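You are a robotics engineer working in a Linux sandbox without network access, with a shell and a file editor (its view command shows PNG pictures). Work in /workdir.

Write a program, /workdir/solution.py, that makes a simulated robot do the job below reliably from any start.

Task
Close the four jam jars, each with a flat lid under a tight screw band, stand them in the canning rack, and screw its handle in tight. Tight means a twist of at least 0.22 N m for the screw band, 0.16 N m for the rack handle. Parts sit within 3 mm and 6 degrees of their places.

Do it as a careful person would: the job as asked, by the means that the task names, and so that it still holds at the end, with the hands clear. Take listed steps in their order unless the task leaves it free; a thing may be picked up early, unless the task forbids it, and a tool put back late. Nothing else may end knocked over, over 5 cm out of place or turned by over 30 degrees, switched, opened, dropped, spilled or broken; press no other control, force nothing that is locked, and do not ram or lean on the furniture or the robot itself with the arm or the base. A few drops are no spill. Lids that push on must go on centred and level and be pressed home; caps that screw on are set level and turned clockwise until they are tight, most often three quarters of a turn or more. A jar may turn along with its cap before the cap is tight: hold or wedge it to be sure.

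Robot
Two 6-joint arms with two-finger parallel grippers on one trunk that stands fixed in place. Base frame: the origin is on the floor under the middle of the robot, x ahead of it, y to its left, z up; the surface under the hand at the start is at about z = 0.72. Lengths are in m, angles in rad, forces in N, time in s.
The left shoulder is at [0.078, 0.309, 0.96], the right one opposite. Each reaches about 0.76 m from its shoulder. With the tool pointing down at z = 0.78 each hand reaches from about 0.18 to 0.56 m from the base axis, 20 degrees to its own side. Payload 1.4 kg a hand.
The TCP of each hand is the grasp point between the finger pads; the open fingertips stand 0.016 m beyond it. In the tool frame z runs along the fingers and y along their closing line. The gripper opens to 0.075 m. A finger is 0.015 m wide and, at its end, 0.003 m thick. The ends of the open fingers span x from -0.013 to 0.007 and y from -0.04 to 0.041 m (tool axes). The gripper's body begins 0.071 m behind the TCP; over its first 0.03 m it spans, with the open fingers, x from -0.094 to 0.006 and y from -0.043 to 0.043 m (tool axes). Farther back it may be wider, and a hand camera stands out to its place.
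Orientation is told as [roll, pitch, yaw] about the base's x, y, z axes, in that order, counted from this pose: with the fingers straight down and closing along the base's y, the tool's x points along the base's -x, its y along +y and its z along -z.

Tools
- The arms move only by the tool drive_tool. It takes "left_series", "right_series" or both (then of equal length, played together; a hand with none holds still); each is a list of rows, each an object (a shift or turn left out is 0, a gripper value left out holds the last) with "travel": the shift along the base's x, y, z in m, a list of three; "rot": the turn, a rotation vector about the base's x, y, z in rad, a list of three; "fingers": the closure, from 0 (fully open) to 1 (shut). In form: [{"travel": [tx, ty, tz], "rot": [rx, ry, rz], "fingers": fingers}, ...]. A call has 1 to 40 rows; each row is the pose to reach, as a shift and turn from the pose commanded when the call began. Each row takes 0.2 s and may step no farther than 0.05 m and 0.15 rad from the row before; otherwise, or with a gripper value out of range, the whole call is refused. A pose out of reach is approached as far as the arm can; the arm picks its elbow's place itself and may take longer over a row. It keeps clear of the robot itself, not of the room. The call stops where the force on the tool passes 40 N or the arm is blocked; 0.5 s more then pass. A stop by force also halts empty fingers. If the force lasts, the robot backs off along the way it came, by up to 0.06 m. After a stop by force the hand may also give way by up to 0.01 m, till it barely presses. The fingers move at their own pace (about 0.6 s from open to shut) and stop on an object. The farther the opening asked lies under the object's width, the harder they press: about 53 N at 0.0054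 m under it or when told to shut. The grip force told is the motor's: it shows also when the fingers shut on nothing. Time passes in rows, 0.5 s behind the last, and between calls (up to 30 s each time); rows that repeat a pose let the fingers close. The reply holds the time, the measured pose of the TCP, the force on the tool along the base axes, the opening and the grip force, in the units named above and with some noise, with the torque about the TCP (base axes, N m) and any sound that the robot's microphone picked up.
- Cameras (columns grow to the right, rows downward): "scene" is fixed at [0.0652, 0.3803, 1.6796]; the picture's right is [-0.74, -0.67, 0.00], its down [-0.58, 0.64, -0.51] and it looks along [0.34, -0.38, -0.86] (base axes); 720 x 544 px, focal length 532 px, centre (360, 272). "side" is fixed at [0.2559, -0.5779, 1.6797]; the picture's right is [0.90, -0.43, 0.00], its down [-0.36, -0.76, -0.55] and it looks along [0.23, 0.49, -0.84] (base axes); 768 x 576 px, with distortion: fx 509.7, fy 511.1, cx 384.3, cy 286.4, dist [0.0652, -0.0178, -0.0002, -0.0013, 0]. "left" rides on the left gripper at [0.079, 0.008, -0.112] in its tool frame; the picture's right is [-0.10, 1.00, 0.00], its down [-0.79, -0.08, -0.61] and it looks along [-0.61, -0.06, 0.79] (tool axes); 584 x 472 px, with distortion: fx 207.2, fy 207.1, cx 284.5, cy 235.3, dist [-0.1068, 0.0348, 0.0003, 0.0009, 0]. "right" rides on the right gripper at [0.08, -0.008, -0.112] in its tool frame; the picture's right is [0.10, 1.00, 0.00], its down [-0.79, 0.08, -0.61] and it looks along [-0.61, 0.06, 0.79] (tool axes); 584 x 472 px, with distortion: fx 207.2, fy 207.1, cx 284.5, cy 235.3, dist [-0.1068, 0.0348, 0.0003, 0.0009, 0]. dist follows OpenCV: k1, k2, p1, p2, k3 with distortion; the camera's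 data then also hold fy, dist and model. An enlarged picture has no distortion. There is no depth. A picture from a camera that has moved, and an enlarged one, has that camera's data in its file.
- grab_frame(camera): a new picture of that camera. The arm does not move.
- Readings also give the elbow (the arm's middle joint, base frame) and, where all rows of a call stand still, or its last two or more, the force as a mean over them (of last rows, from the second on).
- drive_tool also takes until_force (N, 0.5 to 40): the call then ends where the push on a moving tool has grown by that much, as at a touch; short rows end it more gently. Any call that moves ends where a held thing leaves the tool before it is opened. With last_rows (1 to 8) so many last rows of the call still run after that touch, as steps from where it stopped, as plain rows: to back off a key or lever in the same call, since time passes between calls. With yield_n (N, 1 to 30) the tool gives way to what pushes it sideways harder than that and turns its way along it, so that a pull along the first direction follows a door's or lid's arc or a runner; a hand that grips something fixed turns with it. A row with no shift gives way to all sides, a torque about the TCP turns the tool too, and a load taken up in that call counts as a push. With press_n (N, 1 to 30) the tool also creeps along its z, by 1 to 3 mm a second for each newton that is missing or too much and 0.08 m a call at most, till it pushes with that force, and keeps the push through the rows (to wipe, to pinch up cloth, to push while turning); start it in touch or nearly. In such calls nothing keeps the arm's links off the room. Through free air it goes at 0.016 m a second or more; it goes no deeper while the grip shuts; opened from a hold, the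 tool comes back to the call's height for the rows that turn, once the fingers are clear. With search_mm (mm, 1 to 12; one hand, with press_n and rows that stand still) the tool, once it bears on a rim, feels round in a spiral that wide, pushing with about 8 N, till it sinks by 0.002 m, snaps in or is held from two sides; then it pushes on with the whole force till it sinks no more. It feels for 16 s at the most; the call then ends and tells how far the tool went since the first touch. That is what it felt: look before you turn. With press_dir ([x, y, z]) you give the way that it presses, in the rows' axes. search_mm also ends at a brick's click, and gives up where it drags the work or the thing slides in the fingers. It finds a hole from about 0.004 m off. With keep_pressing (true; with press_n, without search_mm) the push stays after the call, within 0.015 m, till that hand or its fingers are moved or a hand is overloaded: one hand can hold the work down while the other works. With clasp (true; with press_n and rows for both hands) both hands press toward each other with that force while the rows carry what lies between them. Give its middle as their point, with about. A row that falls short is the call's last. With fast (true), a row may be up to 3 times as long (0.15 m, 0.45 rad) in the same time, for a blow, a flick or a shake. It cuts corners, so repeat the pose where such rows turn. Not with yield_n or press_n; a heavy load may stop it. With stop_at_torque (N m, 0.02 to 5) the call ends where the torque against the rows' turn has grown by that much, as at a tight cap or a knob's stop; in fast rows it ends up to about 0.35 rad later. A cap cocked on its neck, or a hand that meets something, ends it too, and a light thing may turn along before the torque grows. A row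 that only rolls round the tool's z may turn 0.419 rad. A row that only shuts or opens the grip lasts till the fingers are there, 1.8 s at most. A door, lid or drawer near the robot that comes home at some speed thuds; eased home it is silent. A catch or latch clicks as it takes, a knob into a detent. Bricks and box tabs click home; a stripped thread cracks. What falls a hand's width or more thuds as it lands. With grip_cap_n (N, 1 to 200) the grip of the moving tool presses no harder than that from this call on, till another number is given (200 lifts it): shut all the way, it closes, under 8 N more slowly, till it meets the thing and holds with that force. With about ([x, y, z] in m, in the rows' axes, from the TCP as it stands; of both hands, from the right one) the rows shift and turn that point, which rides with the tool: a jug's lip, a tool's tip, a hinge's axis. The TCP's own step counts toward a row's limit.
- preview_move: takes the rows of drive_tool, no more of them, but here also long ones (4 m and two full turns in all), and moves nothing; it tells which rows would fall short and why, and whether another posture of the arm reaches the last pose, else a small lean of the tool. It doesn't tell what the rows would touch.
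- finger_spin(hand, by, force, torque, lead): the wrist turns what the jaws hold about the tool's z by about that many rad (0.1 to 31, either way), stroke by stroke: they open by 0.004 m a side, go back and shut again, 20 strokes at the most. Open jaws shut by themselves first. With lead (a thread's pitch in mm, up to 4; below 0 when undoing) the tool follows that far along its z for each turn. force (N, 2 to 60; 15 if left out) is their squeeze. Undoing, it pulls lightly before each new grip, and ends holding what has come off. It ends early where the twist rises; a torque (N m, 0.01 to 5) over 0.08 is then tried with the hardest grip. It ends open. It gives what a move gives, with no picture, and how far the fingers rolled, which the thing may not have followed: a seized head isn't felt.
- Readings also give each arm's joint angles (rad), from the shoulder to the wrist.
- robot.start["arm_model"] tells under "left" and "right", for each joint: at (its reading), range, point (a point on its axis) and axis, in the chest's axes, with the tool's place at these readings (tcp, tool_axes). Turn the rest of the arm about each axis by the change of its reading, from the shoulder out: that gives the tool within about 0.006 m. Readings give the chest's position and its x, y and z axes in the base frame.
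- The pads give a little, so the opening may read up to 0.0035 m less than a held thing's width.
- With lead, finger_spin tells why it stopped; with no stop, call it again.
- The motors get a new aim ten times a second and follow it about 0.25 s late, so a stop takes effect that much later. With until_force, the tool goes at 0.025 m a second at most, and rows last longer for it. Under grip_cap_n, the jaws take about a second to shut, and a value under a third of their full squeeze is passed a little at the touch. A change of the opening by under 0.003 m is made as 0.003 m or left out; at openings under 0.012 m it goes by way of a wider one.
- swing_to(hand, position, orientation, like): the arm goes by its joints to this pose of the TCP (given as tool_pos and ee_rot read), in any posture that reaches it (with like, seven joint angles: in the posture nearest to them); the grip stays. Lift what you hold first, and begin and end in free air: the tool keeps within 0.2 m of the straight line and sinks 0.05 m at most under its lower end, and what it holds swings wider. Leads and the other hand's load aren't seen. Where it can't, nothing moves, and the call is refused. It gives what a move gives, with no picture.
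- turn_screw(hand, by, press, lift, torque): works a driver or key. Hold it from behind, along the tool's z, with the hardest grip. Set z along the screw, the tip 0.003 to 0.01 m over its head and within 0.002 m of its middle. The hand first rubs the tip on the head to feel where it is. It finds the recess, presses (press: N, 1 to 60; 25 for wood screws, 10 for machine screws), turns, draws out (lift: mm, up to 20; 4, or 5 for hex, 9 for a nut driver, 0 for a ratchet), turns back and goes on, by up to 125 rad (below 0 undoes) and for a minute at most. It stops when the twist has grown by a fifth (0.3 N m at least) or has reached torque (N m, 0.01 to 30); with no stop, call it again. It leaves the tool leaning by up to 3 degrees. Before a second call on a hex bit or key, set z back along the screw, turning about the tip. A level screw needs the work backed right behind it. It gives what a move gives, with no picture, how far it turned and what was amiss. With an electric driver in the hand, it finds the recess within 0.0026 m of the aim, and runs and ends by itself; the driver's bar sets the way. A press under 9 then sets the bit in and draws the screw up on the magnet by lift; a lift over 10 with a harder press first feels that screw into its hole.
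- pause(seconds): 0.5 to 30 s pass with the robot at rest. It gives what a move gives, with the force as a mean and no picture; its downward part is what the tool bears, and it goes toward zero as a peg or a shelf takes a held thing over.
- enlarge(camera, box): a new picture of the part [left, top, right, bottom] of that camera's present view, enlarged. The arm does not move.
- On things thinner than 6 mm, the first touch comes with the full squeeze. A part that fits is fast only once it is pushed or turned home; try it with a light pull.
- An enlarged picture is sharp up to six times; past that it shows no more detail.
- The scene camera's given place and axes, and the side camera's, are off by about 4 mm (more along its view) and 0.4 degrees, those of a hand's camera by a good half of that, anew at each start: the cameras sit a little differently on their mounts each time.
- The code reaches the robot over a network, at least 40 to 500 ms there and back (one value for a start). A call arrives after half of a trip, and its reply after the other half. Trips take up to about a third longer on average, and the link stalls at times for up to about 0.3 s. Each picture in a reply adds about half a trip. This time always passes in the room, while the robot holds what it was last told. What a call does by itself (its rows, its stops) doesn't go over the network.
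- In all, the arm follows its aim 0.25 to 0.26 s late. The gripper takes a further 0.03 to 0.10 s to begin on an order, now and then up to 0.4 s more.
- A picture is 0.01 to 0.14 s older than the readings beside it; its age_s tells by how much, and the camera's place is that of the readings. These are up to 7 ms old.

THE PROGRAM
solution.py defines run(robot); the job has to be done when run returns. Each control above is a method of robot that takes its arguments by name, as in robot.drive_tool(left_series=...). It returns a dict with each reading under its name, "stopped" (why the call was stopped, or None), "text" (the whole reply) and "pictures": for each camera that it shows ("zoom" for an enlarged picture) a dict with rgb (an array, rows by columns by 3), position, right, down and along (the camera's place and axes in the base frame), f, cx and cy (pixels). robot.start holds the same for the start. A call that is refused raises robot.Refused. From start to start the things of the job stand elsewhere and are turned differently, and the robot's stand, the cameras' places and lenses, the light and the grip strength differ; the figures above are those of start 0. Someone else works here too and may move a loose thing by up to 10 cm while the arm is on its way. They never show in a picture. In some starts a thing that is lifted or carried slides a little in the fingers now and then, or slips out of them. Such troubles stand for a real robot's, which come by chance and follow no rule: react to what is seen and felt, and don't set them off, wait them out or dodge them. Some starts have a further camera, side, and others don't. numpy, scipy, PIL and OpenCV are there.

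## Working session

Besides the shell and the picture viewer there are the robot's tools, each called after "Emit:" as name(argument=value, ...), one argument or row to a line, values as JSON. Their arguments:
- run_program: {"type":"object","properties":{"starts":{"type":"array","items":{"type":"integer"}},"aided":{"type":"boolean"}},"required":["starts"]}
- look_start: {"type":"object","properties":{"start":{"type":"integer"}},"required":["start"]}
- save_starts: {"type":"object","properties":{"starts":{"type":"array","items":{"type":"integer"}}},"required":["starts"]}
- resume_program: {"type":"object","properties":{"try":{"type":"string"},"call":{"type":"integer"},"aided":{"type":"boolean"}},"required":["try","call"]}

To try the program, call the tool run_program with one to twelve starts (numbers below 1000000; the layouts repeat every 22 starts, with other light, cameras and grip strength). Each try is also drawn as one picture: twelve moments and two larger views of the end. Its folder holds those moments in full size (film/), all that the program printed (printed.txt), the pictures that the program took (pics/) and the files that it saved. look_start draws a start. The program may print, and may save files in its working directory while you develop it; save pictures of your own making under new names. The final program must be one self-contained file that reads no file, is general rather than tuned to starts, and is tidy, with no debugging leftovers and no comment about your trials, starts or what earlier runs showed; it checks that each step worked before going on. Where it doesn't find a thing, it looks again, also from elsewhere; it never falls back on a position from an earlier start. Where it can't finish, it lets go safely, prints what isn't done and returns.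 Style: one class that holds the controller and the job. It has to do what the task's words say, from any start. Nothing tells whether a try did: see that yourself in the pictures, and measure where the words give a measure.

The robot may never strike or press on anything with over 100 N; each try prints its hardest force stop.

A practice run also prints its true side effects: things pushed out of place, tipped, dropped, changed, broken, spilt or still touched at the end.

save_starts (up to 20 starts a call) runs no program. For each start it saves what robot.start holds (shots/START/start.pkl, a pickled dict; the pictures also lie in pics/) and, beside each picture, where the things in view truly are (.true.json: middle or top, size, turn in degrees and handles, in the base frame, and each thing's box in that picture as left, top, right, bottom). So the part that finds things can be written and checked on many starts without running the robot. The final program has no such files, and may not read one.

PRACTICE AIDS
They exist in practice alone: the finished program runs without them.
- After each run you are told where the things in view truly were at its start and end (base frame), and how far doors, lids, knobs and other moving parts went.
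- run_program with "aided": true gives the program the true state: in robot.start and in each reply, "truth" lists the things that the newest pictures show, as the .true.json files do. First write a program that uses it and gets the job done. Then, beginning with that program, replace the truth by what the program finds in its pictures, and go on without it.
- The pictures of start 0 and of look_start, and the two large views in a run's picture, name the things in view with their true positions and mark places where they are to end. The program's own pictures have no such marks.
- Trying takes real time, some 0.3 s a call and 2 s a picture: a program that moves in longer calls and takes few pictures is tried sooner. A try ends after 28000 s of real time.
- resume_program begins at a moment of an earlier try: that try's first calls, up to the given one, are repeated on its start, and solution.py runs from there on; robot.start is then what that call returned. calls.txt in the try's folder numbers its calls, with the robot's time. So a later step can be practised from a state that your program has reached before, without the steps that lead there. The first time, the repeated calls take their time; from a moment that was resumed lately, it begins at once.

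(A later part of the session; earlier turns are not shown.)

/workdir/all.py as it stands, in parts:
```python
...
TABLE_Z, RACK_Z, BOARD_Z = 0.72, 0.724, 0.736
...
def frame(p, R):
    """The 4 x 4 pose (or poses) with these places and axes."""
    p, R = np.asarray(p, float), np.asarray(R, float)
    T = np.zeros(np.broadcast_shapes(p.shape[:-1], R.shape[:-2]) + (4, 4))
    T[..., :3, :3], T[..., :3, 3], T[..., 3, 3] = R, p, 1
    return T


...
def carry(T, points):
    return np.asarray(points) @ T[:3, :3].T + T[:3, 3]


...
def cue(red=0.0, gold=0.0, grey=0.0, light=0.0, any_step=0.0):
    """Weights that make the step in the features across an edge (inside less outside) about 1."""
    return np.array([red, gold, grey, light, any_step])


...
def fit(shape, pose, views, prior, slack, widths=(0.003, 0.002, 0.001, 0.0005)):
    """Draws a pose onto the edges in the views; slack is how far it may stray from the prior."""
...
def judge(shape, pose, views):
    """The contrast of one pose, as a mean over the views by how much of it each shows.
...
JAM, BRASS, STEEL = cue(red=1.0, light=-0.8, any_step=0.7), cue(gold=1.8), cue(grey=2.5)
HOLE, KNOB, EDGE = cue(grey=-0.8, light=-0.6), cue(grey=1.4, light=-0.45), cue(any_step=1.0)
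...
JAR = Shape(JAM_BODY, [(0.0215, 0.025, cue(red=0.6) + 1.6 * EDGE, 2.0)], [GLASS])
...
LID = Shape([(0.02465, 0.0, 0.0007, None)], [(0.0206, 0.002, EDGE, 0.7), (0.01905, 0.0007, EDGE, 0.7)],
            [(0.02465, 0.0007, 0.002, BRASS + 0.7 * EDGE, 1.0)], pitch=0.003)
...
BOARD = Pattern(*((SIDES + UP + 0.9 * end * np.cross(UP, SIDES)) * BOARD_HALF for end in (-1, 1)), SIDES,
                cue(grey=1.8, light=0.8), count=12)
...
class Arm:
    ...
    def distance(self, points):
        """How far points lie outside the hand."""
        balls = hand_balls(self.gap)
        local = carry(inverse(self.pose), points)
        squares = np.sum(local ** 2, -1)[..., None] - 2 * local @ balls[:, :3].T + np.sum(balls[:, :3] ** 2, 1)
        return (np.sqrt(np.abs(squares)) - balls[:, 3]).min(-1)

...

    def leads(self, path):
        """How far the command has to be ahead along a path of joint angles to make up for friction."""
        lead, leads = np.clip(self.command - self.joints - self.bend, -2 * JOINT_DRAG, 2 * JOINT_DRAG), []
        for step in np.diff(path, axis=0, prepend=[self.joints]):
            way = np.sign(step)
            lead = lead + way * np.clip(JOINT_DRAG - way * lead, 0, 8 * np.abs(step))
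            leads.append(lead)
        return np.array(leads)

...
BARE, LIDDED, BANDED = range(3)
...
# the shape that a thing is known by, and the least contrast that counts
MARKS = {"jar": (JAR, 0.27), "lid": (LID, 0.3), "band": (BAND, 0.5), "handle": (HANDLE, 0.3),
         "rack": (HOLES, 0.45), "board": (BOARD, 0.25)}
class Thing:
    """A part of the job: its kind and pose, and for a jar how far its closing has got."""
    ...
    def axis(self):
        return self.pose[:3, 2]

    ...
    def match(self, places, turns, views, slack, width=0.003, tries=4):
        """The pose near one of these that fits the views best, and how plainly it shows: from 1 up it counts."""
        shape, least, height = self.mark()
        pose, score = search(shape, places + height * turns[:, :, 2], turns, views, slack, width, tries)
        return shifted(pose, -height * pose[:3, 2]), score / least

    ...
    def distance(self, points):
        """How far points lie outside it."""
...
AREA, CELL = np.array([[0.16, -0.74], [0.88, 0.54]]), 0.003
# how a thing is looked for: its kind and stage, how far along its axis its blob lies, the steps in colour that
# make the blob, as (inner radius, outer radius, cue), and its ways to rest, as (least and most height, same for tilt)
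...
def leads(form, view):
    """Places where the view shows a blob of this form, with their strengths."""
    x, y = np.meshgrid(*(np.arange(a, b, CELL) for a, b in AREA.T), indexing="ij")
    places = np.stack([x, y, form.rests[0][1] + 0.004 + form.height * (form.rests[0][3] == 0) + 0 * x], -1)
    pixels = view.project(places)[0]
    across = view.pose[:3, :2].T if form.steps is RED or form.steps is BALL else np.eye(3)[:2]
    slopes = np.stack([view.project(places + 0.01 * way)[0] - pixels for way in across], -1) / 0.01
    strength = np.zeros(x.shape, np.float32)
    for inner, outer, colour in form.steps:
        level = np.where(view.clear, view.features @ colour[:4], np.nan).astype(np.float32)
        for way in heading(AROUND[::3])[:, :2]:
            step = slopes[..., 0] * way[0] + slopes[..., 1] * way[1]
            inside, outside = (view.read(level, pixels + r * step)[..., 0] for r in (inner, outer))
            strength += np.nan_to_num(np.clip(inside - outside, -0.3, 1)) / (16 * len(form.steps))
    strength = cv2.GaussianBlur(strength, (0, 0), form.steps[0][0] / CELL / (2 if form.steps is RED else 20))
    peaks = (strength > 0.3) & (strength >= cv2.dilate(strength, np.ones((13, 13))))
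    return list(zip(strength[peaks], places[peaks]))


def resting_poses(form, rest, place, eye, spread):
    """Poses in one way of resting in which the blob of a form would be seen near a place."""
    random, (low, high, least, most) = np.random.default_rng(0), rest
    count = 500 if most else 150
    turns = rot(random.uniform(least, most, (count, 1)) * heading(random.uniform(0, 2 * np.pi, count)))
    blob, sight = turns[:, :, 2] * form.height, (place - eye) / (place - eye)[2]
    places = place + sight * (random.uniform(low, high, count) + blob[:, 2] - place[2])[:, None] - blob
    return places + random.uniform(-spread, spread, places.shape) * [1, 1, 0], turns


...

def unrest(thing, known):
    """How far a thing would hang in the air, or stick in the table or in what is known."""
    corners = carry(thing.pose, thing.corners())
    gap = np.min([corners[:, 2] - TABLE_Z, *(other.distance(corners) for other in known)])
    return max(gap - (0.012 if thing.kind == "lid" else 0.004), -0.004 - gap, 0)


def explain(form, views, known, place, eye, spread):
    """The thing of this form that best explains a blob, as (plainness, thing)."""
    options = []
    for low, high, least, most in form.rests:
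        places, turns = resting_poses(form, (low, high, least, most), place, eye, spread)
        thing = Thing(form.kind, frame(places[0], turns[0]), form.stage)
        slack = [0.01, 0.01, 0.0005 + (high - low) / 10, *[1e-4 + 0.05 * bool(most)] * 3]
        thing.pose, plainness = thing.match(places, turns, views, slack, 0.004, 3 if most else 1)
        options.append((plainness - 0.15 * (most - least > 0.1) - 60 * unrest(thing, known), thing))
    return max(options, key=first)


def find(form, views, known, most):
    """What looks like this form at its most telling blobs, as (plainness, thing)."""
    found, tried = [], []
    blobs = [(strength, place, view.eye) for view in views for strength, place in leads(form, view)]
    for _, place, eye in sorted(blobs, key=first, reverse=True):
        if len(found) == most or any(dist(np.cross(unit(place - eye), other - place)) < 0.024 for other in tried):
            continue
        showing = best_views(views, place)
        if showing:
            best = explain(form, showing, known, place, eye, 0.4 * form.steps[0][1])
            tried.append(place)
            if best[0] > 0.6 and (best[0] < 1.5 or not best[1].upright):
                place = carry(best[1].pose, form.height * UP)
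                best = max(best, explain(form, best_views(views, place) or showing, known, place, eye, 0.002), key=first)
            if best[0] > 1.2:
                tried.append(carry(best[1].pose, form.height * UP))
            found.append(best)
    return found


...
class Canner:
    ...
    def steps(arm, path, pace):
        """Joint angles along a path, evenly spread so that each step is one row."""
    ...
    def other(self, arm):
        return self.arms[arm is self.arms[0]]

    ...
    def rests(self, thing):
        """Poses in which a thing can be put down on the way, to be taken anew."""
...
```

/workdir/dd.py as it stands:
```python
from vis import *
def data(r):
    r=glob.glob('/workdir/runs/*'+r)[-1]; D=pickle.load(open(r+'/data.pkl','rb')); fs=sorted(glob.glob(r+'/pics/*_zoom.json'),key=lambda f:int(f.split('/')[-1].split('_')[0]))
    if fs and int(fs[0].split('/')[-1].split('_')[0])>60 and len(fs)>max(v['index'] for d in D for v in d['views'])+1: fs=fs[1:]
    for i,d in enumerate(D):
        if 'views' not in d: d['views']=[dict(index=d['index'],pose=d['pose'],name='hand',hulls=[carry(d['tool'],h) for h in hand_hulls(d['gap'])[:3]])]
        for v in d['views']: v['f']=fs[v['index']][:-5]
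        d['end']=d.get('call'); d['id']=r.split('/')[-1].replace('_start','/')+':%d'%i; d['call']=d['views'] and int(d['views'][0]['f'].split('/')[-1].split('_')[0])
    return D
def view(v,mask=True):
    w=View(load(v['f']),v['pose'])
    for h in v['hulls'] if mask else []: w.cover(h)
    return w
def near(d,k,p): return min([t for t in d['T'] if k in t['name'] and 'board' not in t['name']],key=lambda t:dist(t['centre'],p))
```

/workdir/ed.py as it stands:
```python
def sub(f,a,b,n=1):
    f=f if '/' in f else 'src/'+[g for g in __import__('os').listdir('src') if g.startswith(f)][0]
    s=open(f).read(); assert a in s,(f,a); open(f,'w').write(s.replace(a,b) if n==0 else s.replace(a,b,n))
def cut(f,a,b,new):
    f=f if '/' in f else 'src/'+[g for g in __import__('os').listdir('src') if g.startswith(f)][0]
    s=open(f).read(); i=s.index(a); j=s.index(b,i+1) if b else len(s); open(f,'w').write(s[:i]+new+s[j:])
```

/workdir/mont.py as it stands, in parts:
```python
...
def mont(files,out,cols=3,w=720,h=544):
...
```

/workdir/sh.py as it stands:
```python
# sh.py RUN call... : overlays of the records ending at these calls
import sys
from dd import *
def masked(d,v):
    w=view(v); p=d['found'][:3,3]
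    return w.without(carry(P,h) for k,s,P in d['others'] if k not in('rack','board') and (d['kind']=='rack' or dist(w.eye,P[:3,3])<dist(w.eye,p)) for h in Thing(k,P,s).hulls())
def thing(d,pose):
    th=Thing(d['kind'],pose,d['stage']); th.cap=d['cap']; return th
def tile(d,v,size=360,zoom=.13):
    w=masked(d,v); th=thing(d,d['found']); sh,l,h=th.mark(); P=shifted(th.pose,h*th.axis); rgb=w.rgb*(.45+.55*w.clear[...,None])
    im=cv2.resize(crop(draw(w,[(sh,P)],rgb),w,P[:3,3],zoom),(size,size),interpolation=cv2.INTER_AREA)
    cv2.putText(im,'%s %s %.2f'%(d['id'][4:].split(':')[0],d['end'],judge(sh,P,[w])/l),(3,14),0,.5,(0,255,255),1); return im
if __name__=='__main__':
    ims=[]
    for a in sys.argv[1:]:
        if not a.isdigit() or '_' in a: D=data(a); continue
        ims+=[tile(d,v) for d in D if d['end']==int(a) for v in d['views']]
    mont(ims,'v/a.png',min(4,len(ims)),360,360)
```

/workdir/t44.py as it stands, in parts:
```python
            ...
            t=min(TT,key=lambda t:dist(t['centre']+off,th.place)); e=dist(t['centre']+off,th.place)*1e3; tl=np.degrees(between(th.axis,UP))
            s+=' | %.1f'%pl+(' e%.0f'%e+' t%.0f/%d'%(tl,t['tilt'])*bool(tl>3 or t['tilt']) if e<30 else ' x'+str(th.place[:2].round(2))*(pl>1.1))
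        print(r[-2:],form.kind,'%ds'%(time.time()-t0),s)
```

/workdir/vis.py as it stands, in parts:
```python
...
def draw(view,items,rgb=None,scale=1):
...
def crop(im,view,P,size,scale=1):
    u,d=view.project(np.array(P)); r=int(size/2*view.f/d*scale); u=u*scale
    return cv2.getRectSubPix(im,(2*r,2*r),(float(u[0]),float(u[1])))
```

```bash
cd /workdir && export OMP_NUM_THREADS=1 && sed -i 's/\*(pl>1.1)/*bool(pl>1.1)/' t44.py && python3 - <<'E'
from ed import *
cut('e_z','# how a thing is looked for','def leads','''# a way to rest: the least and most height of the middle, the least and most tilt, and how unlikely it is
Rest = namedtuple("Rest", "low high least most odd", defaults=(0, 0, 0))
# how a thing is looked for: its kind and stage, how far along its axis its blob lies, the steps in colour that
# make the blob, as (inner radius, outer radius, cue), and its ways to rest
Form = namedtuple("Form", "kind stage height steps rests")
RING = [(0.014, 0.024, cue(light=-1.5)), (0.024, 0.036, STEEL), (0.012, 0.036, STEEL)]
DISC = [(0.016, 0.032, 1.2 * BRASS), (0.008, 0.032, 1.2 * BRASS)]
CAP = [(0.014, 0.025, BRASS), (0.024, 0.036, STEEL)]
RED, BALL = [(0.016, 0.044, cue(red=1.0, light=-0.35))], [(0.007, 0.024, KNOB)]
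STANDING = [Rest(0.753, 0.753), Rest(0.769, 0.769)]
FALLEN = [Rest(0.7475, 0.7475, 1.57, 1.57, 0.1), Rest(0.7635, 0.7635, 1.57, 1.57, 0.1),
          Rest(0.747, 0.77, 0.2, 1.9, 0.2), Rest(0.753, 0.753, np.pi, np.pi, 0.3)]
FORMS = [Form("jar", BANDED, 0.037, CAP, [Rest(0.75, 0.756), Rest(0.766, 0.772)]),
         Form("jar", BANDED, 0.0, RED, FALLEN), Form("jar", LIDDED, 0.035, DISC, STANDING),
         Form("jar", BARE, 0.0, RED, STANDING + FALLEN),
         Form("band", BARE, 0.007, RING, [Rest(0.727, 0.727), Rest(0.743, 0.743), Rest(0.73, 0.75, 0.1, 0.7, 0.15),
                                          Rest(0.785, 0.797, 0, 0.5, 0.15)]),
         Form("lid", BARE, 0.0, DISC, [Rest(0.722, 0.722), Rest(0.738, 0.738), Rest(0.747, 0.747),
                                       Rest(0.725, 0.749, 0, 0.6, 0.3), Rest(0.785, 0.79, 0, 0.2, 0.15)]),
         Form("handle", BARE, 0.038, BALL, [Rest(0.73, 0.752, 1.35, 1.55, 0.1), Rest(0.73, 0.752, 1.2, 1.85, 0.15),
                                            Rest(0.78, 0.79)])]


''')
sub('e_z','form.rests[0][1] + 0.004 + form.height * (form.rests[0][3] == 0)','form.rests[0].high + 0.004 + form.height * (not form.rests[0].most)')
sub('e_z','''    random, (low, high, least, most) = np.random.default_rng(0), rest
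    count = 500 if most else 150
''','''    random, (low, high, least, most, _) = np.random.default_rng(0), rest
    count = 700 if 0 < most < np.pi else 150
''')
cut('e_z','def unrest','def find(','''def unrest(thing, known):
    """How far a thing would hang in the air, or stick in the table or in what is known."""
    corners = carry(thing.pose, thing.corners())
    gaps = np.sort([np.min(corners[:, 2]) - TABLE_Z, *(other.distance(corners).min() for other in known)])
    propped = thing.kind == "jar" and 0.1 < abs(thing.axis[2]) < 0.99
    lacking = min(gaps[1] - 0.004, 0.005) if propped else 0
    return max(gaps[0] - (0.012 if thing.kind == "lid" else 0.004), -0.004 - gaps[0], lacking, 0)


def explain(form, views, known, place, eye, spread):
    """The thing of this form that best explains a blob, as (plainness, thing)."""
    options = []
    for rest in form.rests:
        places, turns = resting_poses(form, rest, place, eye, spread)
        thing = Thing(form.kind, frame(places[0], turns[0]), form.stage)
        lean, tilted = min(rest.most - rest.least, 0.05) + 1e-4, 0 < rest.most < np.pi
        slack = [0.01, 0.01, 0.0005 + (rest.high - rest.low) / 10, lean, lean, 0.1 if tilted else 1e-4]
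        thing.pose, plainness = thing.match(places, turns, views, slack, 0.004, 4 if tilted else 1)
        options.append((plainness - rest.odd - 60 * unrest(thing, known), thing))
        if form.steps is RED and len(options) == 2 and max(options, key=first)[0] > 2.1:
            break
    return max(options, key=first)


''')
sub('e_z','0.4 * form.steps[0][1])','0.5 * form.steps[0][0] + 0.003)')
E
python3 t44.py jar 7 024_start66 024_start67 024_start69 > m1.txt & python3 t44.py jar 7 024_start71 024_start72 024_start74 > m2.txt; wait; cat m1.txt m2.txt
```

```text
66 jar 8s  leads 5 7 7 2 | 2.6 e1 | 2.4 e0 | 2.3 e1 | 2.3 e1 | 1.7 x[ 0.56 -0.68] | 0.9 x | 0.6 x
67 jar 8s  leads 6 3 2 4 | 2.7 e1 | 2.5 e2 | 2.3 e2 | 2.2 e2 | 0.8 x | 0.5 x | 0.3 x
69 jar 7s  leads 4 8 2 2 | 2.8 e1 | 2.8 e1 | 2.7 e1 | 2.5 e1 | 0.9 x | 0.5 x | 0.4 x
71 jar 9s  leads 11 3 5 5 | 2.7 e3 | 2.4 e1 t90/90 | 2.4 e3 | 2.4 e2 | 1.7 x[ 0.33 -0.24] | 1.7 x[ 0.56 -0.67] | 0.5 x
72 jar 7s  leads 2 6 4 3 | 2.6 e1 | 2.5 e2 | 2.5 e1 | 2.4 e1 | 1.7 x[ 0.56 -0.74] | 1.3 x[ 0.48 -0.24] | 0.6 x
74 jar 12s  leads 5 5 6 9 | 2.6 e2 | 2.5 e1 | 2.4 e3 | 2.2 e5 t21/21 | 1.6 x[ 0.57 -0.63] | 0.8 x | 0.7 x
```

```bash
cd /workdir && export OMP_NUM_THREADS=1 && python3 - <<'E'
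from ed import *
sub('e_world','"jar": (JAR, 0.27)','"jar": (JAR, 0.38)')
sub('e_z','max(options, key=first)[0] > 2.1','max(options, key=first)[0] > 1.55')
E
python3 t44.py lid,band,handle 7 024_start66 024_start67 024_start69 > m1.txt & python3 t44.py lid,band,handle 7 024_start71 024_start72 024_start74 > m2.txt; wait; cat m1.txt m2.txt; grep -h "new board" runs/024*/log.txt | awk '$1<90' | cut -c1-70; cat > t45.py <<'E'
from sh import *
D=data('024_start67'); d=D[0]; V=[view(v) for v in d['views']][:3]; B=[P for k,s,P in d['others'] if k=='board']
ims=[cv2.resize(crop(draw(V[2],[(BOARD,B[0])],V[2].rgb*(.45+.55*V[2].clear[...,None])),V[2],B[0][:3,3],.5),(600,600))]
D=data('024_start66'); d=[d for d in D if d['end']==169][0]; w=masked(d,d['views'][0])
ims.append(cv2.resize(crop(draw(w,[(LID,d['found']),(LID,d['guess'],(255,0,0))],w.rgb*(.45+.55*w.clear[...,None])),w,d['guess'][:3,3],.1),(600,600)))
for P in (d['found'],d['guess'],fit(LID,d['guess'],[w],d['guess'],[.004]*3+[.005]*3)): print(judge(LID,P,[w])/.3)
mont(ims,'v/a.png',2,600,600)
E
python3 t45.py
```

```text
66 band 5s  | 1.9 e1 | 1.9 e3 | 1.9 e1 | 1.5 e2 t32/31 | 0.3 x | 0.3 x | 0.3 x
66 lid 7s  | 2.1 e1 | 1.7 e4 | 1.7 e2 | 1.6 e2 | 0.6 x | 0.3 x | 0.2 x
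66 handle 5s  | 1.7 x[ 0.99 -0.49] | 1.7 e5 t86/84 | 0.5 x | 0.3 x
67 band 5s  | 1.6 e1 | 1.2 e2 t21/21 | 1.2 e1 t33/32 | 1.1 e2 t28/26 | 1.0 x | 0.1 x | 0.1 x
67 lid 6s  | 1.9 e2 | 1.8 e2 | 1.8 e2 | 1.7 e2 | 0.5 x | 0.4 x | 0.4 x
67 handle 4s  | 1.5 e2 t83/84 | 0.4 x | 0.4 x | 0.4 x
69 band 5s  | 1.7 e20 | 1.6 e2 t19/18 | 1.4 e1 t27/26 | 1.4 e2 t30/29 | 0.3 x | 0.2 x | 0.1 x
69 lid 6s  | 2.0 e2 | 1.9 e2 | 1.9 e2 | 1.8 e1 | 0.5 x | 0.3 x | 0.3 x
69 handle 5s  | 1.8 x[ 1.  -0.5] | 1.6 e5 t92/98 | 0.4 x | 0.1 x
71 band 4s  | 2.0 e2 | 1.9 e3 | 1.9 e3 | 1.8 e3 | 1.8 x[ 0.59 -0.58] | 0.6 x | 0.2 x
71 lid 6s  | 1.8 e3 | 1.7 e4 | 1.7 e3 | 1.7 e3 | 1.0 x | 0.7 x | 0.6 x
71 handle 5s  | 2.2 e2 t85/84 | 0.4 x | 0.3 x | 0.3 x
72 band 4s  | 1.9 e2 | 1.8 e1 | 1.8 e2 | 1.7 e1 t25/24 | 0.5 x | 0.3 x | 0.2 x
72 lid 7s  | 2.0 e1 | 2.0 e2 | 1.6 e2 | 1.6 e2 | 0.6 x | 0.5 x | 0.5 x
72 handle 3s  | 1.8 e9 t101/96 | 0.5 x | 0.3 x | 0.2 x
74 band 5s  | 1.7 e2 | 1.7 e3 | 1.7 e1 t21/21 | 1.5 e1 | 0.6 x | 0.4 x | 0.1 x
74 lid 7s  | 1.7 e3 | 1.7 e3 | 1.4 e2 | 1.4 e2 | 0.5 x | 0.4 x | 0.3 x
74 handle 4s  | 2.2 e3 t73/73 | 0.8 x | 0.3 x | 0.3 x
64     new board  [0.551 0.236 0.728] err -7.6 5.7
64     new board  [ 0.552 -0.381  0.728] err -8.4 6.5
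77     new board  [0.561 0.228 0.728] err -1.4 -14.9
69     new board  [0.568 0.274 0.728] err -2.5 9.1
69     new board  [ 0.497 -0.29   0.728] err -4.6 10.7
1.7856234670778215
1.7168848517503175
1.750931676870445
```

View /workdir/v/a.png

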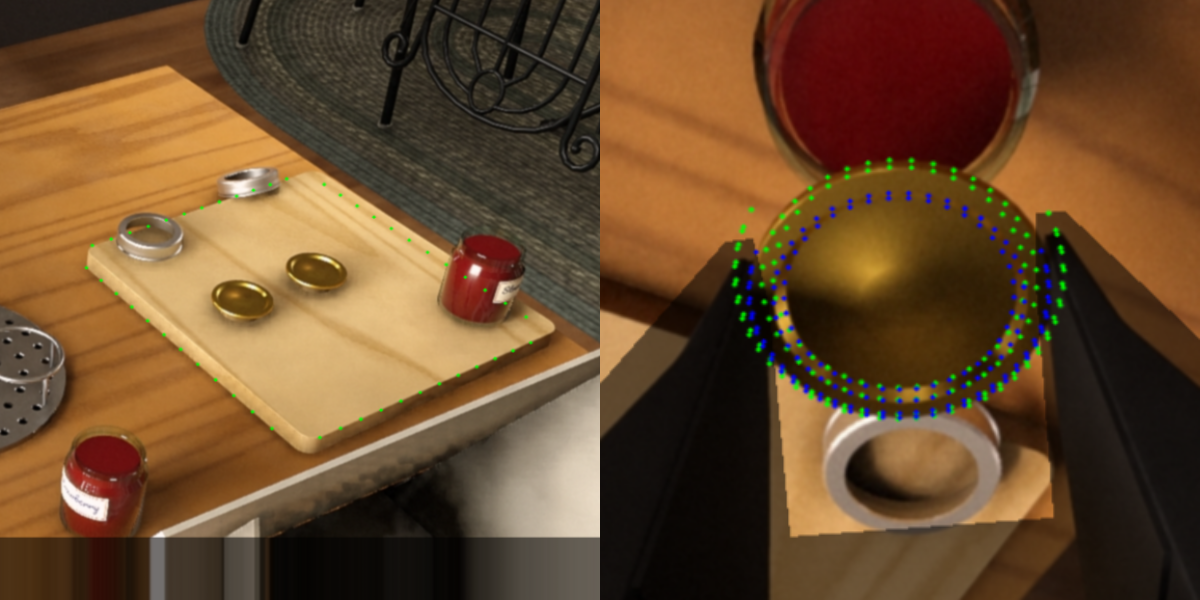

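```bash
cd /workdir; wc -l src/*.py
```

```text
   76 src/a_geom.py
  235 src/b_see.py
   42 src/c_shapes.py
  215 src/d_arm.py
  185 src/e_world.py
  114 src/e_z_find.py
  129 src/f_ctl.py
   81 src/g_cal.py
   49 src/h_plan.py
  116 src/h_see.py
  235 src/i_pick.py
  233 src/j_job.py
 1710 total
```

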